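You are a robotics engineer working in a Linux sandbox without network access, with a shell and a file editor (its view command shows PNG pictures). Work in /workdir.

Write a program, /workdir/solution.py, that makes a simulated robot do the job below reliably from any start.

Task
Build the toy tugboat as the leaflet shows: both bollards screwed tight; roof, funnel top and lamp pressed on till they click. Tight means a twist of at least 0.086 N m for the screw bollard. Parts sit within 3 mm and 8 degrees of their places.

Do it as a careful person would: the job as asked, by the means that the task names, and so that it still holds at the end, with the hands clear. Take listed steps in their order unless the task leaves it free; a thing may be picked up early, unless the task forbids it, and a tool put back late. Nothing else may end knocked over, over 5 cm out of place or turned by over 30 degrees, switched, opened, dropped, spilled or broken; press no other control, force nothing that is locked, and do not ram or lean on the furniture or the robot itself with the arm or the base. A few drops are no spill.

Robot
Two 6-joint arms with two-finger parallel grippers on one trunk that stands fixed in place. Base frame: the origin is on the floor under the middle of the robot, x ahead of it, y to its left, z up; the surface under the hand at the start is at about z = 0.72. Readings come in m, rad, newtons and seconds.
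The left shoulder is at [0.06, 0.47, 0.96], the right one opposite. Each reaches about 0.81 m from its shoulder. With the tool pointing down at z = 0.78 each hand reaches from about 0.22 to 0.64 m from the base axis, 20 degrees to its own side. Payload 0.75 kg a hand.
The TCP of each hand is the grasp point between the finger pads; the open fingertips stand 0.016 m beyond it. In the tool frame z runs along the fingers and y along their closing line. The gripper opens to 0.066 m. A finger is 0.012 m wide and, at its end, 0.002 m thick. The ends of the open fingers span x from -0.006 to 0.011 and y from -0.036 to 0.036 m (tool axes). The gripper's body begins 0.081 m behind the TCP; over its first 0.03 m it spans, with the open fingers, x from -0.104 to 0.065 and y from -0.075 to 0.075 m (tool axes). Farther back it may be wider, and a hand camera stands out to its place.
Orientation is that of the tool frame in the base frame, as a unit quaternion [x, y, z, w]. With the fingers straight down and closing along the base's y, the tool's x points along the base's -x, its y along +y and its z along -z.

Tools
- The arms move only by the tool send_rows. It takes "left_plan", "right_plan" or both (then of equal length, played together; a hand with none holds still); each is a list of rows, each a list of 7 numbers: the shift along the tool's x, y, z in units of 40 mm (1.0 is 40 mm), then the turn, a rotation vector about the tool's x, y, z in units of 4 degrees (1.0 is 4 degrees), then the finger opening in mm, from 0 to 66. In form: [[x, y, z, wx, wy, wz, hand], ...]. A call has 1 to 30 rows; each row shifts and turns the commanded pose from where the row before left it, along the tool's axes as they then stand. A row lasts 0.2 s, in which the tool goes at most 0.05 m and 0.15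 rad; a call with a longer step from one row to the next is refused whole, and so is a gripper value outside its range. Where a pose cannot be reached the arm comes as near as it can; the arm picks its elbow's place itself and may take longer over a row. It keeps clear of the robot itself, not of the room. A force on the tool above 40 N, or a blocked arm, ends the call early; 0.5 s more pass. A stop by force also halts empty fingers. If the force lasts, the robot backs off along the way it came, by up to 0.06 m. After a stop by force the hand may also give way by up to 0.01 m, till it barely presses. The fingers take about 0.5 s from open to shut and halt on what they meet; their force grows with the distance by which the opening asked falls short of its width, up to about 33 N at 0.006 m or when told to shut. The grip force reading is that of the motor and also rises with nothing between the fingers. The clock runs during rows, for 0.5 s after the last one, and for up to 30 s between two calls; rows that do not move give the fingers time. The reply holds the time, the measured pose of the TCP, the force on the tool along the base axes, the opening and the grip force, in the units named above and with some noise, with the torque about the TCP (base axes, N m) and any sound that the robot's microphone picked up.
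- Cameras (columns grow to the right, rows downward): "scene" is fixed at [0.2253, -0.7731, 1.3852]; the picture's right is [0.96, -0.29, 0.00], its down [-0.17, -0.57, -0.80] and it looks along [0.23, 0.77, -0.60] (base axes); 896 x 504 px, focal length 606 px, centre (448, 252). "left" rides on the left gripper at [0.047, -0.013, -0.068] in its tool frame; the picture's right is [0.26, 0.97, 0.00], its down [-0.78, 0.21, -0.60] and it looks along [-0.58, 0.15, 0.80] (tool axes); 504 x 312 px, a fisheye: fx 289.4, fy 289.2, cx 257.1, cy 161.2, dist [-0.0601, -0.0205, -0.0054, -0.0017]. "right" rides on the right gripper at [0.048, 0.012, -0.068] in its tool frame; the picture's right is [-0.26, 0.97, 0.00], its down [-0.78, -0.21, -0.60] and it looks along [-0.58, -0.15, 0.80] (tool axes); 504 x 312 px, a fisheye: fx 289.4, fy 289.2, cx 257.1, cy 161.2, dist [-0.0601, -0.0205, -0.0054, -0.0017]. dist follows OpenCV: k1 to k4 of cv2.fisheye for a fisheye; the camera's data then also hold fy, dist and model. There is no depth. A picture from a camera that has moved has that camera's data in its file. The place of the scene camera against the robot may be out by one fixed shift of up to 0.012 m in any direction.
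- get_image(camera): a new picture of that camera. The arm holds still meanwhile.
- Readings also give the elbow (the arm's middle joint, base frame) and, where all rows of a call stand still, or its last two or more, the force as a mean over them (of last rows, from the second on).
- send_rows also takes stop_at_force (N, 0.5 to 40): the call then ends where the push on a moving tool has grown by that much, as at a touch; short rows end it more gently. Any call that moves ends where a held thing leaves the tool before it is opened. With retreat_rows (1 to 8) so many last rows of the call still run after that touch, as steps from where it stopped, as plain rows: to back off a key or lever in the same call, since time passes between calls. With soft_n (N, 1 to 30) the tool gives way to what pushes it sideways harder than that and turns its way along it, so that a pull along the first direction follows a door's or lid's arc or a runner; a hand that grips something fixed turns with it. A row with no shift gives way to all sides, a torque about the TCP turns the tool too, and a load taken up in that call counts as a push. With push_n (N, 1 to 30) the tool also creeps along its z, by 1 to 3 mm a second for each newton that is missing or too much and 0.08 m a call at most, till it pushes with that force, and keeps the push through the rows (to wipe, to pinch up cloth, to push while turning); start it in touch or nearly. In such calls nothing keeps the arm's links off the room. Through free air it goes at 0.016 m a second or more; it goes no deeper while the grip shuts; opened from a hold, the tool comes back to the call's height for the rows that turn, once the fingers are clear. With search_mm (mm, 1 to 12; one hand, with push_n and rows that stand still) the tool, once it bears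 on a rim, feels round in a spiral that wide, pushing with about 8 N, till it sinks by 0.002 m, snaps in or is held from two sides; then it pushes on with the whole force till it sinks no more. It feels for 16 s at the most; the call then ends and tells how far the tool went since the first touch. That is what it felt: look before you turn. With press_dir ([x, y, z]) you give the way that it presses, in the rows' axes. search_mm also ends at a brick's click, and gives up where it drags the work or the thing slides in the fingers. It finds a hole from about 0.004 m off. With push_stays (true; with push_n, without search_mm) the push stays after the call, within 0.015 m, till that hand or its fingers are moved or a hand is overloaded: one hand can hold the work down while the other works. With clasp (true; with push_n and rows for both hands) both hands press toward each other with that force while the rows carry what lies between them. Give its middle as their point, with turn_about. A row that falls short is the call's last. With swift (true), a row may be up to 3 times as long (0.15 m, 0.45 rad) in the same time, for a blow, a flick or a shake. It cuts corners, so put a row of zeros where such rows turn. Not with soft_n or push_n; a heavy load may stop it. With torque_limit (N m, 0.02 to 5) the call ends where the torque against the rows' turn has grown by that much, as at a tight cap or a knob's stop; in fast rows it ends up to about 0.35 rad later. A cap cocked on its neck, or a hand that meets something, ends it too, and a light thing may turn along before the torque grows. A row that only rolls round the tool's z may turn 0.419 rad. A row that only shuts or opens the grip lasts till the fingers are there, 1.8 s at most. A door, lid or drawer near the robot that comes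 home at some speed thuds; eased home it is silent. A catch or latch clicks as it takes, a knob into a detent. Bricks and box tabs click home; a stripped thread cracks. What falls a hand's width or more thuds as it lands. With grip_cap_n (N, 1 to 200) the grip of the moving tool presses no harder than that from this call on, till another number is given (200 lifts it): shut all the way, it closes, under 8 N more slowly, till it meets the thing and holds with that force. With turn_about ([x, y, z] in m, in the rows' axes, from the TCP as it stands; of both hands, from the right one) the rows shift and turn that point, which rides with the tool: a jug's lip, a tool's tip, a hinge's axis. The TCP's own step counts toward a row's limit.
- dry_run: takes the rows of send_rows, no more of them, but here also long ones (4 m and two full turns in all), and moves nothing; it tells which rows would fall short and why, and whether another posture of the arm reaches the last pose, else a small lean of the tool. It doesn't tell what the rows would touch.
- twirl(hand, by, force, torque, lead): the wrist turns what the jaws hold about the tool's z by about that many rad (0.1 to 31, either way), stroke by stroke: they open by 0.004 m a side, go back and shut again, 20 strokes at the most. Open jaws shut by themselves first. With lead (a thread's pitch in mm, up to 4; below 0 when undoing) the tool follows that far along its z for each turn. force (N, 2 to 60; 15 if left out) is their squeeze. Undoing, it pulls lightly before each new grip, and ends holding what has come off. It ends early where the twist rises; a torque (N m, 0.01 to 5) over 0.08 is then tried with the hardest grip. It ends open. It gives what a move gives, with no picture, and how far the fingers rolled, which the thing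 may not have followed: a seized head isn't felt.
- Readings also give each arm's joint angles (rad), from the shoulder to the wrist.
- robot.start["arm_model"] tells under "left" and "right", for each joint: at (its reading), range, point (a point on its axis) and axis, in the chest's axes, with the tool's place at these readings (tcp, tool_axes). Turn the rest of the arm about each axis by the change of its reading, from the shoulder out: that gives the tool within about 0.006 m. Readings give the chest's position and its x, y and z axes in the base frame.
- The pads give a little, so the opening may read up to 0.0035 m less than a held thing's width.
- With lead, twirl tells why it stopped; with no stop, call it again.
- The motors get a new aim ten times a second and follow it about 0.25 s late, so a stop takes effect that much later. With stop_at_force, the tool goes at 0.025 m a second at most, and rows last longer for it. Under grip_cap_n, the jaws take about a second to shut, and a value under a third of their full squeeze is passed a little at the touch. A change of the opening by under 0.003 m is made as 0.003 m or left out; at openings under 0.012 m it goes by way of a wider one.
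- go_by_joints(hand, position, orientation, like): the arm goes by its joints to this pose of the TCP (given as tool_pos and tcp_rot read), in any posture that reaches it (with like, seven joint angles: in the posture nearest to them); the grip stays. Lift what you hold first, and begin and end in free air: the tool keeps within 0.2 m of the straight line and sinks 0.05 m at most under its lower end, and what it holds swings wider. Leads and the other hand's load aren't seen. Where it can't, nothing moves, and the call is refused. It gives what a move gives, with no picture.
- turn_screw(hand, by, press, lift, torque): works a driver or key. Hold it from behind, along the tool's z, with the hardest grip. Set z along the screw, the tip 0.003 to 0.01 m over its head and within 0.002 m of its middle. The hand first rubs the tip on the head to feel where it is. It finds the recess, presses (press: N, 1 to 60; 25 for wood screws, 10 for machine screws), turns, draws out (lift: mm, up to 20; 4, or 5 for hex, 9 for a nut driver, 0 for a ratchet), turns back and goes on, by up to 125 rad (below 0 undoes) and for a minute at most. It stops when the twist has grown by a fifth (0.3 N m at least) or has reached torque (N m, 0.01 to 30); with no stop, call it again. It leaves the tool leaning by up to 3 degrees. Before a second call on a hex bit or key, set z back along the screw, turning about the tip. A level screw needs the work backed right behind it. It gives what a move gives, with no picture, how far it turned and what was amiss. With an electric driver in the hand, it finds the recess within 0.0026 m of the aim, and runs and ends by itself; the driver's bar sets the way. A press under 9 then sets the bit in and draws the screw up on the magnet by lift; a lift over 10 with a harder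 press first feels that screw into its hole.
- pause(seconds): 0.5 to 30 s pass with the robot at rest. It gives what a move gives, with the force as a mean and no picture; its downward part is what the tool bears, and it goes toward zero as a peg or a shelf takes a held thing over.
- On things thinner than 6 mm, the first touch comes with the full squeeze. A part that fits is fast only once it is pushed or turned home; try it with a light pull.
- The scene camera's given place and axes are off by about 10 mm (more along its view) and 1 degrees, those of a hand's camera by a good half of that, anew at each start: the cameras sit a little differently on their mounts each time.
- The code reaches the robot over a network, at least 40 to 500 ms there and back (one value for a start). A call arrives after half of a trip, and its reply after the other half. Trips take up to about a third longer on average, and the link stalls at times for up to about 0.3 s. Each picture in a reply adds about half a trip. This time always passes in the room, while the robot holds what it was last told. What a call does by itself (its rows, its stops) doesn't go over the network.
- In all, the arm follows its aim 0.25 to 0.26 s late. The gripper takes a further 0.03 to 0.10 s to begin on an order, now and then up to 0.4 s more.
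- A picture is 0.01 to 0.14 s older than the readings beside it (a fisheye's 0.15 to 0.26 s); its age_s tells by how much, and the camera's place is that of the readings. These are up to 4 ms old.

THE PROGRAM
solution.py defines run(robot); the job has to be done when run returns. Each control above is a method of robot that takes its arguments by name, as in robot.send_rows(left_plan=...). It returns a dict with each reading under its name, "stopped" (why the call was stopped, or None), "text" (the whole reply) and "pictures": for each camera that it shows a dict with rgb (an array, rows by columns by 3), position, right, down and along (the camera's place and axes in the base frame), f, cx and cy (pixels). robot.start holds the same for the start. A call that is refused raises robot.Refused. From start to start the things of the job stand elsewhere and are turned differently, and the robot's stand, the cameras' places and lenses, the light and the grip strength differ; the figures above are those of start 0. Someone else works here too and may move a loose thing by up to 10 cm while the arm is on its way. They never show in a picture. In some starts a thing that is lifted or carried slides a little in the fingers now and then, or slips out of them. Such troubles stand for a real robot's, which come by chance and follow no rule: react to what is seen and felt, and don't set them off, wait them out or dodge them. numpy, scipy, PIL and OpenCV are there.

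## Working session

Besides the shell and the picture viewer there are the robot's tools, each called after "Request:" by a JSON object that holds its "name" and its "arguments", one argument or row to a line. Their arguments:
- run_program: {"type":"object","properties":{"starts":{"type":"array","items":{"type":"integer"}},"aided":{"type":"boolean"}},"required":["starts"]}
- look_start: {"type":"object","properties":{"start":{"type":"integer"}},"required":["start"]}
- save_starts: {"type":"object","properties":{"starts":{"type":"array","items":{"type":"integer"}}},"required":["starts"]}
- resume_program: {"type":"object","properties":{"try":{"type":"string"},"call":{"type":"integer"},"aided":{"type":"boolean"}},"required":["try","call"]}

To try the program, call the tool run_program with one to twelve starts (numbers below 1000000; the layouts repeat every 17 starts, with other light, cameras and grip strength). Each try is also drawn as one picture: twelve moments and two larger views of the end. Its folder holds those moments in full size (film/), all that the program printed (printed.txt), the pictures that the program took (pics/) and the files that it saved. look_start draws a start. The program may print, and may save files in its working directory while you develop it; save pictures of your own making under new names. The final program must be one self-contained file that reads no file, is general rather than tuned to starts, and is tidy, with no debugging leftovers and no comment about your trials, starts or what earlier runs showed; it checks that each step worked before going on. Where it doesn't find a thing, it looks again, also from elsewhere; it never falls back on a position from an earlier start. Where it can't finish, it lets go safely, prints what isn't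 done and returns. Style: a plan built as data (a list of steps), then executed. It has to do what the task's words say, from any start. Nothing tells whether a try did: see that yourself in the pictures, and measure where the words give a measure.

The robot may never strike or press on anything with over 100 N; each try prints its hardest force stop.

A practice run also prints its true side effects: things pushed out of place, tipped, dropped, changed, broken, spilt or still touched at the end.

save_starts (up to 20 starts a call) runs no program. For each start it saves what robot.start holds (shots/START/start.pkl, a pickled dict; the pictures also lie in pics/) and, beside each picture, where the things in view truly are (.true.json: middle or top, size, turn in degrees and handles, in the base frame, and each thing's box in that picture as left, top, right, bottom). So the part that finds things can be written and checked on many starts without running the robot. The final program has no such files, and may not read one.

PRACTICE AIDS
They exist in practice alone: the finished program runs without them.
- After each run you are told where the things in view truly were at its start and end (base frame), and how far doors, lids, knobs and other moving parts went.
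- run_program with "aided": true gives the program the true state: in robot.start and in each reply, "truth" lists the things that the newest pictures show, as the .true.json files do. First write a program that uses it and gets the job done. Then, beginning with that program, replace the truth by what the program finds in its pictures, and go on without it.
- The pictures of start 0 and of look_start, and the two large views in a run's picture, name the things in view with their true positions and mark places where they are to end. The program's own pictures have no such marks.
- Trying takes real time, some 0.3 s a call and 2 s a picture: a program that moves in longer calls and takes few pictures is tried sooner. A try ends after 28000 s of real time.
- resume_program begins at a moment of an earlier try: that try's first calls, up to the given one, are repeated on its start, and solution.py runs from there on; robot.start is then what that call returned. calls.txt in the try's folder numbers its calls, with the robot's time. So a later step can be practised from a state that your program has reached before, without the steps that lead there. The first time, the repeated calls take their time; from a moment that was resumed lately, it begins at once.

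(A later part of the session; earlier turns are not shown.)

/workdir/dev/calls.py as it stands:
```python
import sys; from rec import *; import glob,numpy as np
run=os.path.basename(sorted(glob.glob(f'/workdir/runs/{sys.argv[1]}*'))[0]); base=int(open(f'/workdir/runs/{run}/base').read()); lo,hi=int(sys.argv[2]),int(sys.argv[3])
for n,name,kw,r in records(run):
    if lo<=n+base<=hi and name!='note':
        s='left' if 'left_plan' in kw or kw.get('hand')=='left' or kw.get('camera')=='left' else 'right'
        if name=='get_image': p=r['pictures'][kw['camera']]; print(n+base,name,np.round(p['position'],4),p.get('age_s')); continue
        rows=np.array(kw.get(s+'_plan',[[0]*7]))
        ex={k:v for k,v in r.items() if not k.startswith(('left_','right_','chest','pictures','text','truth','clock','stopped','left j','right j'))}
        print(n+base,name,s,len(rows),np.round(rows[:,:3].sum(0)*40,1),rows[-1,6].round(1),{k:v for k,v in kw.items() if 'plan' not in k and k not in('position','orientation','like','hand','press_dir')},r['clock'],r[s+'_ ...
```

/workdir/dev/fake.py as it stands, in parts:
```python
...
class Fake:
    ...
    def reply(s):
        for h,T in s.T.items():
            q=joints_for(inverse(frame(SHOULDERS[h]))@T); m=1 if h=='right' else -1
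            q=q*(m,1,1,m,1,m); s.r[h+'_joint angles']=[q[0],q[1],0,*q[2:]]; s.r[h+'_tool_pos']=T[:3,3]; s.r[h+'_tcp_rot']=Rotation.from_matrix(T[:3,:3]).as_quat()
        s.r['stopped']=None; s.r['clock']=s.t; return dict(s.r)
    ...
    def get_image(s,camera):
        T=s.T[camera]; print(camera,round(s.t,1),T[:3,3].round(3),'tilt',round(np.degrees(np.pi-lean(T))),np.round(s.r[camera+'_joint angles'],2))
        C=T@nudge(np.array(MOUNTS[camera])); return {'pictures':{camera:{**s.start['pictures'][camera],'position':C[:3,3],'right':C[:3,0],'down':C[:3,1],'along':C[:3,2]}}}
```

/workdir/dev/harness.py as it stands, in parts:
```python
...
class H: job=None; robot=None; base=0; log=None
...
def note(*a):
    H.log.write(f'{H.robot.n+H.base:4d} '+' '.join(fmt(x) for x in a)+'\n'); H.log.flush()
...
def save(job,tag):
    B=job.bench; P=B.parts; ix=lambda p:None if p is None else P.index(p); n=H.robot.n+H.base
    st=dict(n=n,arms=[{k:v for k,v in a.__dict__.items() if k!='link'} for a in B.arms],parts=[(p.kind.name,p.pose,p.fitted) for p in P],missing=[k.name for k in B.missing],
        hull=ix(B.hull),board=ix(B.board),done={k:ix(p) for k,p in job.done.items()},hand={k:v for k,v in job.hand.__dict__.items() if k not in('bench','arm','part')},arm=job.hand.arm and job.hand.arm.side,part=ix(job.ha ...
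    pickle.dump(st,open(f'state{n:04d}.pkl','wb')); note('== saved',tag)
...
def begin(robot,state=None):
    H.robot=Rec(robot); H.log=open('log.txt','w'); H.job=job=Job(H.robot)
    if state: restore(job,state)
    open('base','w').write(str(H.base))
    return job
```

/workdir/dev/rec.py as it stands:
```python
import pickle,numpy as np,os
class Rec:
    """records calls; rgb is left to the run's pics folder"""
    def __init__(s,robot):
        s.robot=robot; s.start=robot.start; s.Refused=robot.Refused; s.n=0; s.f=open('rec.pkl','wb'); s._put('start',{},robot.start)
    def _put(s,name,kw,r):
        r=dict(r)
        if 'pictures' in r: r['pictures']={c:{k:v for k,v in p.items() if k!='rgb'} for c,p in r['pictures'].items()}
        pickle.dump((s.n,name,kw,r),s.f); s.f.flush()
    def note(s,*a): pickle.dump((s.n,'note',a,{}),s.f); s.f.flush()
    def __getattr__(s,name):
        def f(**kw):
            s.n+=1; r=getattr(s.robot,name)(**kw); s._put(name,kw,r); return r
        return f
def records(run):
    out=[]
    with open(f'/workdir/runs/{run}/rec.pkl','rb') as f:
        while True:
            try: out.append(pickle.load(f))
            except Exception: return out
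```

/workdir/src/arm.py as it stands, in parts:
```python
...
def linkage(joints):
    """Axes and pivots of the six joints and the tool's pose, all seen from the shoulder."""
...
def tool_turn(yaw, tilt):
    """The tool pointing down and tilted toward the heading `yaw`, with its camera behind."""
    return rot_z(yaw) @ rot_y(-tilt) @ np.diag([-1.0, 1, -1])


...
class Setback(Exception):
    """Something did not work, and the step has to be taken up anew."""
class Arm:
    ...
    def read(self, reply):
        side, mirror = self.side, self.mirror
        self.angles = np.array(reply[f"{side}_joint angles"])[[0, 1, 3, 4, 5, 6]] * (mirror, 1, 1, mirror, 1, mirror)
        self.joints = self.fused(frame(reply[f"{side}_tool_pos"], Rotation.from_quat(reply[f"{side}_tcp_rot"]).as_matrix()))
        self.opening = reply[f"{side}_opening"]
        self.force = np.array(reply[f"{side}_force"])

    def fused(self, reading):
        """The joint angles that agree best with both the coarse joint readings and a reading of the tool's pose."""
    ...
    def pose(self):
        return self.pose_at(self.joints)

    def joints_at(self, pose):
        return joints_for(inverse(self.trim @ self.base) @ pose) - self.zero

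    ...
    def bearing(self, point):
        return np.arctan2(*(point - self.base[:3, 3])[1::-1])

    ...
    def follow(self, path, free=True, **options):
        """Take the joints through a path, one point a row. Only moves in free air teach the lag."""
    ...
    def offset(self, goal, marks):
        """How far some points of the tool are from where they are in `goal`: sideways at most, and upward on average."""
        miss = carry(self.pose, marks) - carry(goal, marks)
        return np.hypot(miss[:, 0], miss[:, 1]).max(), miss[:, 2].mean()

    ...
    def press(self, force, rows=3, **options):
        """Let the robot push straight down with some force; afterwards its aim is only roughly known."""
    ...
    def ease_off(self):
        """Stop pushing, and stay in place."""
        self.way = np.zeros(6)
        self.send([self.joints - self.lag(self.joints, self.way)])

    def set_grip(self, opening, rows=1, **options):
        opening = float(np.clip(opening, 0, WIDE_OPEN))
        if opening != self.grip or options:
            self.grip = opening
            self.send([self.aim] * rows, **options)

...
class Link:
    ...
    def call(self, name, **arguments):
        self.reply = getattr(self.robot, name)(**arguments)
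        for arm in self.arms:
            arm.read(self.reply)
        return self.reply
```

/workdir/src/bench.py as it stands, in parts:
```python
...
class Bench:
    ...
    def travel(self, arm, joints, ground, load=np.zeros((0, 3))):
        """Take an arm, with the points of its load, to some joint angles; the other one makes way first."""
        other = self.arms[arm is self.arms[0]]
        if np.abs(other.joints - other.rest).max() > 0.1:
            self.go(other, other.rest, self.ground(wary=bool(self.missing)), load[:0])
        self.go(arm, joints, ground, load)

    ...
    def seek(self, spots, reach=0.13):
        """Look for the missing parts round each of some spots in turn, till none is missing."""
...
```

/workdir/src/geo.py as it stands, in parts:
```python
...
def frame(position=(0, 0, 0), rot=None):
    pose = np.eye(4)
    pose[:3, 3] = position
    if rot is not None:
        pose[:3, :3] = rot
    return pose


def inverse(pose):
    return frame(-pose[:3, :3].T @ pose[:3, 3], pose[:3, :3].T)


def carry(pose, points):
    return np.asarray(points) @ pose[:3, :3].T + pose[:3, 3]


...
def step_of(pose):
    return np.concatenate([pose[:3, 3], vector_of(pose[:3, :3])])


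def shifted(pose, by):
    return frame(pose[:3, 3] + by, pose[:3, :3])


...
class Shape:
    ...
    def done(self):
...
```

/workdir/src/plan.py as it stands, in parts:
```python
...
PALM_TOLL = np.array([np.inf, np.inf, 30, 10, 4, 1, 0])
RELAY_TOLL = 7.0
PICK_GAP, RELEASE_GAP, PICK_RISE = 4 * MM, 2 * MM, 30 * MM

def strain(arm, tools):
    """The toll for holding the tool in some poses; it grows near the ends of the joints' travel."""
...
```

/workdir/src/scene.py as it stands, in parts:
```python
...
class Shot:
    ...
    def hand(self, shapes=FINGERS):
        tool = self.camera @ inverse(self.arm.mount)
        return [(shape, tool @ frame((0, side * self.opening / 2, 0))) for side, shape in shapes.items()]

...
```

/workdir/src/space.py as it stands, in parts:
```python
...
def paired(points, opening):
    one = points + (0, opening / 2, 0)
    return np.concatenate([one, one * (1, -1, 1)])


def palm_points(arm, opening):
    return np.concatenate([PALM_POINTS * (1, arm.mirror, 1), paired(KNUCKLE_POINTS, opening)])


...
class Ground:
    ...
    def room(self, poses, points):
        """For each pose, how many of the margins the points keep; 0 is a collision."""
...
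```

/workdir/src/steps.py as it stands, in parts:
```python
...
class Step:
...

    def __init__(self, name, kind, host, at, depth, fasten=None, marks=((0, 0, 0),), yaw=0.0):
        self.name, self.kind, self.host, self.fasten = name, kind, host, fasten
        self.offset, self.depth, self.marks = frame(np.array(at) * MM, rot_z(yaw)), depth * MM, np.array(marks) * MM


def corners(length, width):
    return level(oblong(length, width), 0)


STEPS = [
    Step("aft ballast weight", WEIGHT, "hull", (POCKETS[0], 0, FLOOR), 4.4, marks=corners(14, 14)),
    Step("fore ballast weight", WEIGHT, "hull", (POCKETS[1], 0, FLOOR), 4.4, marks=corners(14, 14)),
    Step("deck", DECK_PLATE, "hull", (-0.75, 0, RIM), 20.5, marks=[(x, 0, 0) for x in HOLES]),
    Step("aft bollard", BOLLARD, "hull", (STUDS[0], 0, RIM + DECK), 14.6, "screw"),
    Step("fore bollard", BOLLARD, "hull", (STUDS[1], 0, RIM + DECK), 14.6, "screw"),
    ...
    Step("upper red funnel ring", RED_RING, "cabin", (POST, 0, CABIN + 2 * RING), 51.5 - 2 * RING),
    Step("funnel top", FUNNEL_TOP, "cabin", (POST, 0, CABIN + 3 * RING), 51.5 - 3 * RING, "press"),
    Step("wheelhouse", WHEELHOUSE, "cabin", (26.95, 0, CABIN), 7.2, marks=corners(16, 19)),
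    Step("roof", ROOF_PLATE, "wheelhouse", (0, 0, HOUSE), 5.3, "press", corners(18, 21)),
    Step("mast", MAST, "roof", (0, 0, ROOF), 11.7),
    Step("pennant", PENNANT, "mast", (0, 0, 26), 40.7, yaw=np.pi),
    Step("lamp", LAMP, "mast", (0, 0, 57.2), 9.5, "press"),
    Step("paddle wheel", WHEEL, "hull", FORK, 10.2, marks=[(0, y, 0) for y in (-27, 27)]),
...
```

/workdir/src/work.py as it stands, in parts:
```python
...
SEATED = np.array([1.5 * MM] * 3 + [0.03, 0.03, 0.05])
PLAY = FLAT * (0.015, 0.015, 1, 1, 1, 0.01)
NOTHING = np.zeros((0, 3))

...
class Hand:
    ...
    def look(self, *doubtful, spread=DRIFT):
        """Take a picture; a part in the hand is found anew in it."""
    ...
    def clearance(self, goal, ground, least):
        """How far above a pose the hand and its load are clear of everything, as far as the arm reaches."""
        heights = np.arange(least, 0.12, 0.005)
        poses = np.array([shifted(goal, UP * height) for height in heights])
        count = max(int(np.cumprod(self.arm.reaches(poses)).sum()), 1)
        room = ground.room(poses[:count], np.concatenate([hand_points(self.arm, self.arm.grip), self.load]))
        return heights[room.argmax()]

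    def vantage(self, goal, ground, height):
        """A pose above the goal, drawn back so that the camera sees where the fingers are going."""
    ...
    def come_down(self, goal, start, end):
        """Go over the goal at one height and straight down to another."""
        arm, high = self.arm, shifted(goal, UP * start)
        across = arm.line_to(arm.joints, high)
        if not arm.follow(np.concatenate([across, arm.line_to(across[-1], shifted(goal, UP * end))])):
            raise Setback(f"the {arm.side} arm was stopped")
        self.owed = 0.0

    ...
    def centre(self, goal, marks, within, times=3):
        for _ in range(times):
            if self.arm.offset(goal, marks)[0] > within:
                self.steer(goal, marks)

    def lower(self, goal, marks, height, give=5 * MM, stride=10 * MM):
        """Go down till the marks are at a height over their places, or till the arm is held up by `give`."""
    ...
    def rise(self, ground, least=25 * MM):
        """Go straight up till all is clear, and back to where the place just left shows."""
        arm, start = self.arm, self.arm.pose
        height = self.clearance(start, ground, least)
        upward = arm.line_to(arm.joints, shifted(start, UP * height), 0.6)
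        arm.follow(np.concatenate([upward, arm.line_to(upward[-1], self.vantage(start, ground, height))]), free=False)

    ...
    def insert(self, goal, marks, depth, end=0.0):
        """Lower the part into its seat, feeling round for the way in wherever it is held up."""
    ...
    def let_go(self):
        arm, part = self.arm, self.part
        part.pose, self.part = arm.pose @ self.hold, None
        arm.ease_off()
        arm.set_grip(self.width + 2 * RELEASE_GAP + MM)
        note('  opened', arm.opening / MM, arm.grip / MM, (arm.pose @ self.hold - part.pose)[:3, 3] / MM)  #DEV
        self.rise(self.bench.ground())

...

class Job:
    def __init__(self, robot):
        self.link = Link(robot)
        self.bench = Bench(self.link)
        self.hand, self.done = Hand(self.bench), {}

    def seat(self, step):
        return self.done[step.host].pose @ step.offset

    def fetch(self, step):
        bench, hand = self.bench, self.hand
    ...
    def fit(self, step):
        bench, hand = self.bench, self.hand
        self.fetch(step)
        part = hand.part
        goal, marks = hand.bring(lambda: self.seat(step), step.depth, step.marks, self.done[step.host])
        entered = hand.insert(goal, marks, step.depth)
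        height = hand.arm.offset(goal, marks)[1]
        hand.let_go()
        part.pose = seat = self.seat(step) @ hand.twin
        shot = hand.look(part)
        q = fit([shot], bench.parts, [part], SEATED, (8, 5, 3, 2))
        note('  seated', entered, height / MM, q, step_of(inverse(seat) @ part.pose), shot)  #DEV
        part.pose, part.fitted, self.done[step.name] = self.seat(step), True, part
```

View /workdir/v/a.png

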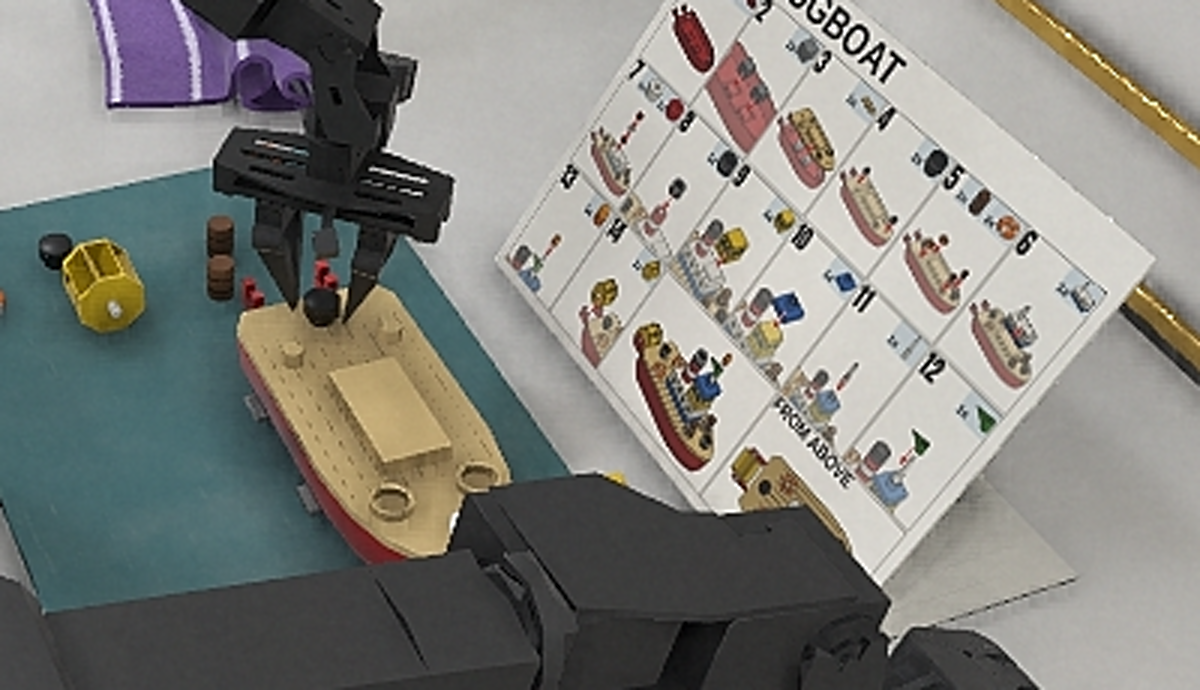

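```bash
cd /workdir; cat > solution.py <<'E'
import sys; sys.path[:0]=['/workdir/src','/workdir/dev']
from harness import *
def truth(name,near):
    r=H.robot.get_image(camera='scene'); T=[t for t in r['truth'] if name in t['name']]
    T=min(T,key=lambda t:np.linalg.norm(np.array(t['centre'])-near)); return {k:v for k,v in T.items() if k in('centre','yaw','tilt')} or T
def run(robot):
    job=begin(robot); a=job.link.arms[1]; E6=np.eye(6)[5]; near=np.array([0.46,0.18,0.79])
    def rows(step,n,g,**k):
        r=job.link.call('send_rows',left_plan=[[0,0,0,0,0,step,g]]*n,**k)
        ex={k:v for k,v in r.items() if not k.startswith(('left_','right_','chest','pictures','text','truth','clock','stopped','left j','right j'))}
        return r,ex
    for cap in (6,10,15,22,200,200,200):
        rows(0,1,0,grip_cap_n=cap); out=[]; turned=0; q0=job.link.reply['left_joint angles'][6]
        for i in range(5):
            r,ex=rows(0.25,2,0); out.append(f"{r['left_ft_torque'][2]:.2f}"+str(ex or ''))
        for lim in (0.1,0.2,0.3):
            rows(0,1,34); rows(-1,2,34); rows(1,1,34); rows(0,1,0)
            r,ex=rows(0.75,8,0,torque_limit=lim); out.append(f"L{lim}:{r['left_ft_torque'][2]:.2f}"+str(ex or '')[:110])
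        r,ex=rows(1.8,6,0); out.append(f"fast {r['left_ft_torque'][2]:.2f}"+str(ex or ''))
        g=r['left_grip_force']; rows(0,1,34); d=job.link.reply['left_joint angles'][6]-q0; rows(-abs(np.degrees(d))/4/20,20,34)
        note(cap,g,out,str(truth('bollard',near)))
E
```

```text
(no output)
```

Request:
{"name": "resume_program", "arguments": {
  "try": "018_start2",
  "call": 282,
  "aided": true
}}

```text
start 2: the program ran to its end; ended at 741 s after 175 calls; force stops 0; side effects: tg bollard is still touched; picture: runs/019_start2/film.png
truly, at the start (base frame, m): ballast weight middle [0.56, 0.228, 0.738], turned -50.0 degrees; ballast weight middle [0.505, 0.298, 0.738], turned 143.0 degrees; toy tug deck middle [0.305, 0.085, 0.737], turned -89.0 degrees; toy tug cabin middle [0.534, -0.188, 0.771], turned -126.0 degrees; wheelhouse middle [0.564, -0.022, 0.746], turned -97.0 degrees; red funnel ring middle [0.464, -0.098, 0.735], turned 79.0 degrees; white funnel ring middle [0.377, -0.206, 0.735], turned -84.0 degrees; red funnel ring middle [0.297, -0.239, 0.735], turned -114.0 degrees; toy mast middle [0.275, -0.142, 0.761], turned -83.0 degrees; pennant middle [0.232, -0.257, 0.737], turned 94.0 degrees; life ring middle [0.512, 0.426, 0.733], turned 161.0 degrees; toy barrel middle [0.427, 0.288, 0.742], turned -32.0 degrees; life ring middle [0.261, 0.328, 0.733], turned -161.0 degrees; toy barrel middle [0.443, 0.333, 0.742], turned 110.0 degrees; paddle wheel middle [0.342, 0.297, 0.751], turned 179.0 degrees; screw bollard middle [0.335, 0.426, 0.738], turned 132.0 degrees
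truly, at the end (base frame, m): toy tug deck middle [0.462, 0.07, 0.782], turned -91.0 degrees; toy tug cabin middle [0.534, -0.188, 0.771], turned -126.0 degrees; red funnel ring middle [0.465, -0.098, 0.735], turned 79.0 degrees; white funnel ring middle [0.377, -0.206, 0.735], turned -85.0 degrees; red funnel ring middle [0.297, -0.239, 0.735], turned -114.0 degrees; toy mast middle [0.276, -0.142, 0.761], turned -83.0 degrees; pennant middle [0.232, -0.258, 0.737], turned 94.0 degrees; life ring middle [0.513, 0.426, 0.733], turned 161.0 degrees; toy barrel middle [0.428, 0.288, 0.742], turned -32.0 degrees; life ring middle [0.262, 0.328, 0.733], turned -161.0 degrees; toy barrel middle [0.444, 0.333, 0.742], turned 110.0 degrees; paddle wheel middle [0.343, 0.297, 0.751], turned 179.0 degrees; screw bollard middle [0.463, 0.18, 0.788], turned 87.0 degrees; screw bollard middle [0.327, 0.362, 0.738], turned -93.0 degrees; wheelhouse roof middle [0.435, -0.21, 0.739], turned -89.0 degrees; funnel top middle [0.235, -0.18, 0.736], turned 91.0 degrees
```

```bash
cd /workdir; cut -c1-700 runs/019_start2/log.txt; cat runs/019_start2/printed.txt | tail -5
```

```text
  25 6 4.60 ['0.08', '0.08', '0.07', '0.09', '0.15', 'L0.1:0.09', 'L0.2:0.10', 'L0.3:0.12', 'fast 0.05'] {'centre': [0.462, 0.18, 0.788], 'yaw': 89.0, 'tilt': 0}
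  50 10 8.70 ['0.08', '0.08', '0.15', '0.12', '0.16', 'L0.1:0.14', 'L0.2:0.18', 'L0.3:0.17', 'fast 0.17'] {'centre': [0.462, 0.181, 0.788], 'yaw': 89.0, 'tilt': 0}
  75 15 12.30 ['0.08', '0.17', '0.21', '0.23', '0.24', 'L0.1:-0.12', 'L0.2:0.07', 'L0.3:0.12', 'fast 0.20'] {'centre': [0.462, 0.182, 0.788], 'yaw': 88.0, 'tilt': 0}
 100 22 17.40 ['0.12', '0.16', '0.18', '0.29', '0.26', 'L0.1:0.13', 'L0.2:0.12', 'L0.3:0.18', 'fast 0.21'] {'centre': [0.463, 0.181, 0.788], 'yaw': 87.0, 'tilt': 0}
 125 200 32.90 ['0.24', '0.26', '0.18', '0.29', '0.28', 'L0.1:-0.25', 'L0.2:-0.27', 'L0.3:0.15', 'fast 0.30'] {'centre': [0.463, 0.182, 0.788], 'yaw': 86.0, 'tilt': 0}
 150 200 24.10 ['0.19', '0.27', '0.28', '0.26', '0.34', 'L0.1:-0.24', 'L0.2:0.19', 'L0.3:0.10', 'fast 0.01'] {'centre': [0.463, 0.182, 0.788], 'yaw': 86.0, 'tilt': 0}
 175 200 25.20 ['0.03', '0.02', '0.04', '0.04', '0.03', 'L0.1:0.01', 'L0.2:0.05', 'L0.3:0.05', 'fast 0.05'] {'centre': [0.463, 0.18, 0.788], 'yaw': 87.0, 'tilt': 0}
```

```bash
cd /workdir/dev; python3 calls.py 019 126 174 | cut -d' ' -f1,4,8- | cut -c1-190 | awk 'NR%3==1'
```

```text
126 1 0 {'grip_cap_n': 200} 678.5 [0.4594, 0.1779, 0.8051] 0.0242 [1.0, -0.8, 0.0] [-0.02, -0.14, -0.17] None 
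129 2 0.0 {} 681.4 [0.459, 0.178, 0.8052] 0.0242 [-0.7, -0.7, 0.3] [-0.09, -0.11, 0.28] None 
132 1 34 {} 684.4 [0.4589, 0.1777, 0.8055] 0.0339 [-0.8, 1.1, 0.8] [0.05, -0.03, 0.03] None 
135 1 0 {} 687.4 [0.4589, 0.1773, 0.8054] 0.0238 [-0.9, 0.4, -0.6] [-0.18, -0.15, 0.12] None 
138 2 34 {} 690.4 [0.4584, 0.1767, 0.8055] 0.0339 [0.5, 0.5, 0.2] [0.01, -0.03, 0.01] None 
141 8 0.0 {'torque_limit': 0.2} 694.9 [0.4516, 0.1755, 0.8046] 0.0183 [-5.8, 1.7, 7.2] [0.15, -0.01, 0.19] None 
144 1 34 {} 697.5 [0.4553, 0.176, 0.8051] 0.0343 [-0.7, 0.2, -0.5] [0.02, 0.04, 0.01] None 
147 6 0.0 {} 703.9 [0.4466, 0.1848, 0.8053] 0.0 [-1.8, 0.9, -1.5] [0.01, 0.04, 0.01] stopped in row 5 (left hand): the held thing left the tool; the commanded pose is now the measured one 
150 0.0162 0.067
153 2 0.0 {} 712.5 [0.446, 0.1772, 0.8085] 0.0 [0.4, -1.4, 1.4] [-0.08, -0.01, 0.02] None 
156 2 0.0 {} 715.4 [0.4458, 0.1783, 0.8075] 0.0 [-1.1, -0.3, 1.3] [-0.09, 0.05, 0.03] None 
159 1 34 {} 718.1 [0.4382, 0.1875, 0.811] 0.0304 [-14.6, 9.6, 14.6] [-0.02, 0.09, 0.06] None 
162 1 34 {} 722.3 [0.443, 0.1967, 0.8095] 0.0308 [-16.6, 14.0, 16.6] [-0.18, 0.03, -0.18] None 
165 1 0 {} 725.1 [0.4482, 0.1856, 0.8086] 0.0 [-2.5, 2.0, 0.5] [0.0, 0.03, -0.04] None 
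168 2 34 {} 729.6 [0.4483, 0.2007, 0.8096] 0.0316 [-13.8, 13.9, 15.3] [-0.16, 0.04, -0.22] None 
171 8 0.0 {'torque_limit': 0.3} 733.8 [0.4485, 0.1852, 0.8086] 0.0 [-1.6, 2.3, 1.5] [0.01, 0.03, 0.05] None 
174 20 34.0 {} 741.1 [0.4416, 0.1761, 0.8089] 0.0335 [-3.7, -0.6, 2.3] [0.0, 0.05, -0.15] None 
```

```bash
cd /workdir; python3 - <<'E'
s=open('src/arm.py').read()
s=s.replace('''        self.force = np.array(reply[f"{side}_force"])
''','''        self.force = np.array(reply[f"{side}_force"])
        self.twist = np.array(reply[f"{side}_ft_torque"]) @ -linkage(self.joints)[2][:3, 2]
''')
open('src/arm.py','w').write(s)

s=open('src/plan.py').read()
s+='''

def plan_swing(arms, ground, centre, opening):
    """The longest clockwise swing of a hand round an upright line: the arm, and its poses at steps of SWING_STEP."""
    swings = []
    for arm, tilt in ((arm, tilt) for arm in arms for tilt in np.radians(range(-20, 56, 5))):
        yaws = arm.bearing(centre) + np.arange(np.pi, -np.pi, -SWING_STEP)
        poses = np.array([frame(centre, tool_turn(yaw, tilt)) @ frame(-PAD) for yaw in yaws])
        tolls = np.maximum(strain(arm, poses), strain(arm, poses + frame(UP * PICK_RISE) - np.eye(4)))
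        good = np.flatnonzero(tolls < 5)
        good = good[(ground.room(poses[good], paired(FINGER_POINTS, opening)) > 3) & (ground.room(poses[good], palm_points(arm, opening)) > 4)]
        for run in np.split(good, np.flatnonzero(np.diff(good) > 1) + 1):
            spare = max(len(run) - int(np.pi / SWING_STEP), 0) // 2
            run = run[spare:len(run) - spare]
            if len(run) > 3:
                swings.append((len(run) * np.cos(tilt) - tolls[run].mean(), arm, poses[run]))
    if not swings:
        raise Setback("no hand can swing round the bollard")
    return max(swings, key=lambda swing: swing[0])[1:]
'''
s=s.replace("RELAY_TOLL = 7.0\n","RELAY_TOLL, SWING_STEP = 7.0, 0.1\n")
open('src/plan.py','w').write(s)

s=open('src/work.py').read()
s=s.replace('''

class Job:''','''
    def screw(self, part, seat):
        """Turn a bollard down its stud stroke by stroke, the last of the way by feel, till the twist is well over TIGHT."""
        bench, pinch, ground = self.bench, part.kind.pinches[0], self.bench.ground(part)
        arm, swing = plan_swing(bench.arms, ground, carry(seat, pinch.point), pinch.width + 2 * SCREW_GAP)
        self.arm, arm.grip, marks = arm, pinch.width + 2 * SCREW_GAP, PAD[None]
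        height = self.clearance(swing[0], bench.ground(), 0.04)
        bench.travel(arm, arm.joints_at(self.vantage(swing[0], bench.ground(), height)), bench.ground())
        shot = self.look(part)
        q = \\
        fit([shot], bench.parts, [part], ON_STUD, (8, 5, 3, 2))
        to_go = max(part.pose[2, 3] - seat[2, 3], 0) / THREAD
        note('  screw', arm.side, len(swing), np.degrees(np.arccos(-swing[0][2, 2])), q, step_of(inverse(seat) @ part.pose), 'to go', to_go, shot)  #DEV
        swing[:, :2, 3] += part.pose[:2, 3] - seat[:2, 3]
        self.come_down(swing[0], height, to_go * THREAD + 15 * MM)
        self.centre(shifted(swing[0], UP * to_go * THREAD), marks, 1.5 * MM)
        self.lower(swing[0], marks, to_go * THREAD + MM)
        resisted = False
        while to_go > -4 * np.pi:
            poses = swing + frame(UP * max(to_go - 1, 0) * THREAD) - np.eye(4)
            self.centre(poses[0], marks, 1.8 * MM, 2)
            arm.set_grip(0, grip_cap_n=SCREW_GRIP)
            if abs(arm.opening - pinch.width) > 2.5 * MM:
                break
            at, twists = 0, []
            while at < len(poses) - 1 and not (resisted and at > 2):
                count = 1 if resisted else max(int((to_go - np.pi) / SWING_STEP), 3)
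                path = arm.joints_at(poses[at + 1:at + 1 + count])
                arm.follow(path, free=False)
                at, to_go = at + len(path), to_go - len(path) * SWING_STEP
                twists.append(arm.twist)
                if arm.twist > TIGHT + 0.03 or arm.offset(poses[at], marks)[0] > 4 * MM:
                    break
            note('    stroke', at, 'to go', to_go, np.array(twists) * 100, np.array(arm.offset(poses[at], marks)) / MM, arm.opening / MM, arm.force)  #DEV
            tight, resisted = resisted and max(twists) > TIGHT + 0.06, at < len(poses) - 1 and (not resisted or max(twists) > TIGHT + 0.03)
            arm.ease_off()
            arm.set_grip(pinch.width + 2 * SCREW_GAP)
            if tight:
                self.rise(bench.ground())
                return
            arm.follow(arm.joints_at(poses[list(range(at, -1, -1)) + [0]]))
        arm.set_grip(pinch.width + 2 * SCREW_GAP)
        self.rise(bench.ground())
        raise Setback("the bollard did not come tight")


class Job:''')
s=s.replace("NOTHING = np","ON_STUD = np.array([0.7 * MM, 0.7 * MM, 4 * MM, 0.01, 0.01, 0.01])\nTIGHT, THREAD, SCREW_GRIP, SCREW_GAP = 0.086, 1.25 * MM / (2 * np.pi), 20, 5 * MM\nNOTHING = np")
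a=s.index("        entered = hand.insert")
s=s[:a]+'''        entered = hand.insert(goal, marks, step.depth, step.rests)
        if step.fasten == "press":
            for force in (10, 20, 30):
                r = hand.arm.press(force, 6)
                note('  press', force, hand.arm.offset(goal, marks)[1] / MM, hand.arm.force, str({k: v for k, v in r.items() if not k.startswith(('left', 'right', 'chest', 'pictures', 'text', 'truth'))}))
                if 'click' in r['text']:
                    break
        height = hand.arm.offset(goal, marks)[1]
        hand.let_go()
        seat = self.seat(step) @ hand.twin
        if step.fasten == "screw":
            part.pose = shifted(seat, UP * height)
            hand.screw(part, seat)
        part.pose = seat
        shot = hand.look(part)
        q = fit([shot], bench.parts, [part], SEATED, (8, 5, 3, 2))
        note('  seated', entered, height / MM, q, step_of(inverse(seat) @ part.pose), shot)  #DEV
        part.pose, part.fitted, self.done[step.name] = self.seat(step), True, part
'''
open('src/work.py','w').write(s)
s=open('src/steps.py').read()
s=s.replace("marks=((0, 0, 0),), yaw=0.0):","marks=((0, 0, 0),), yaw=0.0, rests=0.0):").replace("        self.name, self.kind, self.host, self.fasten = name, kind, host, fasten\n","        self.name, self.kind, self.host, self.fasten, self.rests = name, kind, host, fasten, rests * MM\n")
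s=s.replace('14.6, "screw")','14.6, "screw", rests=7.6)').replace('51.5 - 3 * RING, "press")','51.5 - 3 * RING, "press", rests=5)').replace('corners(18, 21))','corners(18, 21), rests=2)').replace('9.5, "press")','9.5, "press", rests=4)')
open('src/steps.py','w').write(s)
E
cat > solution.py <<'E'
import sys; sys.path[:0]=['/workdir/src','/workdir/dev']
from harness import *
def run(robot):
    job=begin(robot,'/workdir/runs/016_start2/state0139.pkl'); B=job.bench; h=job.hand
    for step in STEPS[3:10]:
        for _ in range(2):
            try: job.fit(step); break
            except Setback as e:
                note('setback',str(e))
                if not B.missing: return
                B.seek([carry(h.arm.pose,PAD)*(1,1,0)+UP*BOARD_TOP]); note('missing',len(B.missing))
        save(job,step.name)
E
```

```text
(no output)
```

Request:
{"name": "resume_program", "arguments": {
  "try": "016_start2",
  "call": 139,
  "aided": true
}}

```text
start 2: the program crashed; ended at 906 s after 322 calls; force stops 0; side effects: none; picture: runs/020_start2/film.png
truly, at the start (base frame, m): ballast weight middle [0.56, 0.228, 0.738], turned -50.0 degrees; ballast weight middle [0.505, 0.298, 0.738], turned 143.0 degrees; toy tug deck middle [0.305, 0.085, 0.737], turned -89.0 degrees; toy tug cabin middle [0.534, -0.188, 0.771], turned -126.0 degrees; wheelhouse middle [0.564, -0.022, 0.746], turned -97.0 degrees; red funnel ring middle [0.464, -0.098, 0.735], turned 79.0 degrees; white funnel ring middle [0.377, -0.206, 0.735], turned -84.0 degrees; red funnel ring middle [0.297, -0.239, 0.735], turned -114.0 degrees; toy mast middle [0.275, -0.142, 0.761], turned -83.0 degrees; pennant middle [0.232, -0.257, 0.737], turned 94.0 degrees; life ring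 middle [0.512, 0.426, 0.733], turned 161.0 degrees; toy barrel middle [0.427, 0.288, 0.742], turned -32.0 degrees; life ring middle [0.261, 0.328, 0.733], turned -161.0 degrees; toy barrel middle [0.443, 0.333, 0.742], turned 110.0 degrees; paddle wheel middle [0.342, 0.297, 0.751], turned 179.0 degrees; screw bollard middle [0.335, 0.426, 0.738], turned 132.0 degrees
truly, at the end (base frame, m): toy tug deck middle [0.46, 0.071, 0.781], turned -90.0 degrees; toy tug cabin middle [0.534, -0.188, 0.771], turned -126.0 degrees; wheelhouse middle [0.564, -0.022, 0.746], turned -97.0 degrees; red funnel ring middle [0.464, -0.098, 0.735], turned 79.0 degrees; white funnel ring middle [0.377, -0.206, 0.735], turned -85.0 degrees; red funnel ring middle [0.297, -0.239, 0.735], turned -114.0 degrees; toy mast middle [0.275, -0.142, 0.761], turned -83.0 degrees; pennant middle [0.232, -0.257, 0.737], turned 94.0 degrees; life ring middle [0.46, 0.374, 0.733], turned 146.0 degrees; toy barrel middle [0.431, 0.0, 0.792], turned -6.0 degrees; life ring middle [0.261, 0.328, 0.733], turned -161.0 degrees; toy barrel middle [0.489, -0.001, 0.792], turned 2.0 degrees; paddle wheel middle [0.342, 0.297, 0.751], turned 179.0 degrees; screw bollard middle [0.46, 0.18, 0.788], turned 100.0 degrees; screw bollard middle [0.458, -0.034, 0.788], turned -41.0 degrees; wheelhouse roof middle [0.435, -0.21, 0.739], turned -89.0 degrees
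Traceback (most recent call last):
  File "solution.py", line 7, in run
    try: job.fit(step); break
         ~~~~~~~^^^^^^
  File "/workdir/src/work.py", line 272, in fit
    self.fetch(step)
    ~~~~~~~~~~^^^^^^
  File "/workdir/src/work.py", line 265, in fetch
    hand.take(move)
    ~~~~~~~~~^^^^^^
  File "/workdir/src/work.py", line 130, in take
    raise Setback(f"the {part.kind.name} is not where it was")
arm.Setback: the life ring is not where it was

During handling of the above exception, another exception occurred:

Traceback (most recent call last):
  File "solution.py", line 11, in run
    B.seek([carry(h.arm.pose,PAD)*(1,1,0)+UP*BOARD_TOP]); note('missing',len(B.missing))
    ~~~~~~^^^^^^^^^^^^^^^^^^^^^^^^^^^^^^^^^^^^^^^^^^^^^^
  File "/workdir/src/bench.py", line 159, in seek
    for _ in self.visit(arm, spot, (0.26, 0.22, 0.2)):
             ~~~~~~~~~~^^^^^^^^^^^^^^^^^^^^^^^^^^^^^^
  File "/workdir/src/bench.py", line 78, in visit
    self.travel(arm, joints, ground)
    ~~~~~~~~~~~^^^^^^^^^^^^^^^^^^^^^
  File "/workdir/src/bench.py", line 54, in travel
    self.go(arm, joints, ground, load)
    ~~~~~~~^^^^^^^^^^^^^^^^^^^^^^^^^^^
  File "/workdir/src/bench.py", line 60, in go
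    stops = [arm.joints] + route(arm, ground, joints, np.concatenate([hand_points(arm, arm.opening), load]))
                           ~~~~~^^^^^^^^^^^^^^^^^^^^^^^^^^^^^^^^^^^^^^^^^^^^^^^^^^^^^^^^^^^^^^^^^^^^^^^^^^^^
  File "/workdir/src/space.py", line 108, in route
    raise Setback(f"the {arm.side} arm has no free way")
arm.Setback: the left arm has no free way
```

```bash
cd /workdir; grep -v "steer\|in hand\|  look\|opened\|host" runs/020_start2/log.txt | cut -c1-170; cat runs/020_start2/printed.txt | tail -5
```

```text
 139 aft bollard left tilt -10.00 toll 0.53 
 146   gripped 24.20 25.10 [0.6 1.4]
 162   screw left 32 10.00 0.81/147 [-0.6 -0.2 7.4 0.1 -0.1 -0.0] to go 37.37 o0162
 168     stroke 31 to go 34.27 [4.5] [0.5 0.2] 24.60 [-3.7 3.1 2.9]
 175     stroke 31 to go 31.17 [7.3] [2.4 -0.8] 24.60 [-2.0 2.6 0.3]
 184     stroke 31 to go 28.07 [3.2] [1.2 -1.1] 24.60 [-3.5 0.7 1.1]
 191     stroke 31 to go 24.97 [11.8] [1.5 -1.0] 24.60 [-1.8 0.0 -1.3]
 198     stroke 31 to go 21.87 [7.0] [2.3 -0.9] 24.60 [-1.2 2.0 -1.0]
 205     stroke 31 to go 18.77 [3.7] [2.4 -1.2] 24.60 [-3.3 1.7 0.4]
 212     stroke 31 to go 15.67 [4.1] [1.8 -1.3] 24.60 [-3.2 1.8 -0.2]
 219     stroke 31 to go 12.57 [6.1] [2.5 -0.4] 24.20 [-2.6 1.8 0.9]
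 226     stroke 31 to go 9.47 [1.3] [2.8 -1.4] 24.20 [-2.1 1.9 0.2]
 233     stroke 31 to go 6.37 [4.0] [2.2 -2.4] 24.20 [-2.3 1.6 0.4]
 240     stroke 31 to go 3.27 [5.7] [1.2 -3.0] 24.60 [-2.5 1.0 0.8]
 256     stroke 31 to go 0.17 [8.3 -1.7 -0.4 1.0 -0.1 3.8 -0.7 -0.8 -1.1 1.6 8.1] [0.7 -3.7] 24.60 [-3.1 1.3 -2.6]
 263     stroke 6 to go -0.43 [4.5 14.4] [0.9 -4.6] 24.60 [0.9 -0.3 3.2]
 268     stroke 1 to go -0.53 [19.0] [1.3 -5.9] 24.20 [-0.1 -1.7 1.2]
 272   seated True 7.56 0.77/152 [-0.4 -0.7 -0.1 0.2 -0.1 0.0] o0272
 272 == saved aft bollard
 272 fore bollard left tilt -20.00 toll 1.03 
 278   gripped 24.60 25.10 [0.9 1.3]
 296   screw right 32 10.00 0.74/131 [-0.5 -0.3 6.8 0.1 -0.2 0.0] to go 34.05 o0296
 302     stroke 31 to go 30.95 [5.3] [0.6 -2.4] 24.60 [-3.6 -4.7 -0.2]
 309     stroke 31 to go 27.85 [8.2] [1.6 1.2] 24.20 [-3.3 -5.5 1.8]
 316     stroke 31 to go 24.75 [0.8] [1.1 1.5] 24.20 [-2.6 -4.6 0.4]
 323     stroke 31 to go 21.65 [7.1] [1.2 -0.0] 24.20 [-4.6 -5.8 0.6]
 330     stroke 31 to go 18.55 [1.0] [0.2 -0.1] 24.20 [-4.0 -5.7 1.1]
 337     stroke 31 to go 15.45 [2.6] [0.3 -0.8] 24.20 [-2.6 -4.4 1.0]
 344     stroke 31 to go 12.35 [2.1] [0.4 -1.4] 24.20 [-4.6 -4.1 -0.2]
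 351     stroke 31 to go 9.25 [1.8] [0.3 -0.9] 24.20 [-3.4 -4.2 0.5]
 358     stroke 31 to go 6.15 [9.5] [1.0 -1.3] 24.60 [-1.7 -4.1 0.9]
 365     stroke 31 to go 3.05 [1.0 0.8] [0.9 -1.9] 24.60 [-3.6 -4.6 -0.7]
 381     stroke 31 to go -0.05 [3.1 3.4 5.8 -5.9 -0.8 4.3 3.6 4.2 0.6 6.6 2.8] [1.1 -1.6] 24.20 [-4.8 -5.6 0.8]
 398     stroke 31 to go -3.15 [7.0 6.2 3.5 1.4 5.3 2.4 1.3 -0.4 4.7 5.0 9.1] [1.1 -3.0] 24.20 [-2.4 -2.4 0.0]
 404     stroke 3 to go -3.45 [17.1] [0.5 -1.9] 24.60 [3.8 4.7 0.3]
 410     stroke 2 to go -3.65 [8.9 18.1] [2.8 -1.7] 24.60 [4.1 3.6 0.3]
 414   seated True 8.24 0.77/132 [-1.0 -1.1 1.0 0.3 -0.5 -0.2] o0414
 414 == saved fore bollard
 414 port barrel left tilt 15.00 toll 0.57 
 421   gripped 18.30 19.40 [0.6 1.7]
 438   seated True -1.17 0.63/255 [0.4 0.2 0.3 0.8 -0.7 0.2] o0438
 438 == saved port barrel
 438 starboard barrel left tilt 5.00 toll 0.37 
 444   gripped 18.30 19.40 [1.7 -1.9]
 459   seated True 0.17 0.72/257 [0.1 -0.2 0.2 -0.7 0.3 -0.2] o0459
 459 == saved starboard barrel
 459 port life ring left tilt -0.00 toll 0.40 
 461 setback the life ring is not where it was
    stops = [arm.joints] + route(arm, ground, joints, np.concatenate([hand_points(arm, arm.opening), load]))
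                           ~~~~~^^^^^^^^^^^^^^^^^^^^^^^^^^^^^^^^^^^^^^^^^^^^^^^^^^^^^^^^^^^^^^^^^^^^^^^^^^^^
  File "/workdir/src/space.py", line 108, in route
    raise Setback(f"the {arm.side} arm has no free way")
arm.Setback: the left arm has no free way
```

```bash
cd /workdir; ls; wc -l src/*.py dev/*.py; cat solution.py; cat dev/harness.py
```

```text
dev
m.sh
mont.py
pics
runs
shots
solution.py
src
start0
v
   263 src/arm.py
   165 src/bench.py
   252 src/geo.py
   189 src/parts.py
   152 src/plan.py
   283 src/scene.py
   130 src/space.py
    37 src/steps.py
   174 src/vis.py
   292 src/work.py
    43 dev/ba.py
    71 dev/ba2.py
     9 dev/calls.py
    41 dev/data.py
    33 dev/draw.py
    24 dev/ex.py
    24 dev/fake.py
   252 dev/geo.py
    42 dev/harness.py
    55 dev/kin.py
     4 dev/load.py
   105 dev/pm.py
    20 dev/rec.py
    26 dev/replay.py
    19 dev/t1.py
    18 dev/t10.py
    10 dev/t11.py
    39 dev/t12.py
    14 dev/t13.py
    11 dev/t14.py
     8 dev/t15.py
    15 dev/t16.py
    32 dev/t17.py
     8 dev/t18.py
    16 dev/t19.py
    22 dev/t2.py
    22 dev/t20.py
    31 dev/t21.py
    15 dev/t22.py
    17 dev/t23.py
    24 dev/t24.py
    10 dev/t25.py
    23 dev/t26.py
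    13 dev/t27.py
    14 dev/t28.py
    10 dev/t29.py
    35 dev/t3.py
    38 dev/t4.py
    17 dev/t5.py
    12 dev/t6.py
    20 dev/t7.py
    19 dev/t8.py
    41 dev/t9.py
   174 dev/vis.py
    20 dev/zoom.py
  3453 total
import sys; sys.path[:0]=['/workdir/src','/workdir/dev']
from harness import *
def run(robot):
    job=begin(robot,'/workdir/runs/016_start2/state0139.pkl'); B=job.bench; h=job.hand
    for step in STEPS[3:10]:
        for _ in range(2):
            try: job.fit(step); break
            except Setback as e:
                note('setback',str(e))
                if not B.missing: return
                B.seek([carry(h.arm.pose,PAD)*(1,1,0)+UP*BOARD_TOP]); note('missing',len(B.missing))
        save(job,step.name)
"""dev harness: logging, overlays and state pickles"""
import sys; sys.path[:0]=['/workdir/src','/workdir/dev','/workdir']
import work,pickle,time,os,traceback
from work import *
from rec import Rec
from draw import overlay
np.set_printoptions(linewidth=250,suppress=True,legacy='1.25',precision=2)
U=np.array([MM]*3+[np.pi/180]*3)
KINDS={k.name:k for k in KIT+[HULL,DECK_PLATE,BOARD]}
class H: job=None; robot=None; base=0; log=None
def fmt(x):
    if isinstance(x,Shot):
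        n=H.robot.n+H.base; B=H.job.bench
        cv2.imwrite(f'o{n:04d}.jpg',overlay(x.picture,x.camera,[(p.shape,p.pose) for p in B.parts]+x.hand(),reach=2,spacing=3.0)); 
        pickle.dump(dict(side=x.arm.side,camera=x.camera,mount=x.arm.mount,opening=x.opening,parts=[(p.kind.name,p.pose) for p in B.parts]),open(f'o{n:04d}.pkl','wb'))
        return f'o{n:04d}'
    if isinstance(x,np.ndarray): return '['+' '.join(f'{v:.1f}' for v in (x/U if x.shape==(6,) else x.ravel()))+']'
    if isinstance(x,tuple): return '/'.join(fmt(v) for v in x)
    if isinstance(x,(float,np.floating)): return f'{x:.2f}'
    return str(x)
def note(*a):
    H.log.write(f'{H.robot.n+H.base:4d} '+' '.join(fmt(x) for x in a)+'\n'); H.log.flush()
for m in list(sys.modules.values()):
    if getattr(m,'__file__',None) and '/workdir/src' in m.__file__: m.note=note
def save(job,tag):
    B=job.bench; P=B.parts; ix=lambda p:None if p is None else P.index(p); n=H.robot.n+H.base
    st=dict(n=n,arms=[{k:v for k,v in a.__dict__.items() if k!='link'} for a in B.arms],parts=[(p.kind.name,p.pose,p.fitted) for p in P],missing=[k.name for k in B.missing],
        hull=ix(B.hull),board=ix(B.board),done={k:ix(p) for k,p in job.done.items()},hand={k:v for k,v in job.hand.__dict__.items() if k not in('bench','arm','part')},arm=job.hand.arm and job.hand.arm.side,part=ix(job.hand.part))
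    pickle.dump(st,open(f'state{n:04d}.pkl','wb')); note('== saved',tag)
def restore(job,path):
    st=pickle.load(open(path,'rb')); B=job.bench; H.base=st['n']
    for a,d in zip(B.arms,st['arms']): a.__dict__.update(d)
    B.parts=[Part(KINDS[k],p) for k,p,f in st['parts']]
    for p,x in zip(B.parts,st['parts']): p.fitted=x[2]
    g=lambda i:None if i is None else B.parts[i]
    B.missing=[KINDS[k] for k in st['missing']]; B.hull,B.board=g(st['hull']),g(st['board']); job.done={k:g(i) for k,i in st['done'].items()}
    job.hand.__dict__.update(st['hand']); job.hand.part=g(st['part']); job.hand.arm=st['arm'] and [a for a in B.arms if a.side==st['arm']][0]
def begin(robot,state=None):
    H.robot=Rec(robot); H.log=open('log.txt','w'); H.job=job=Job(H.robot)
    if state: restore(job,state)
    open('base','w').write(str(H.base))
    return job
```

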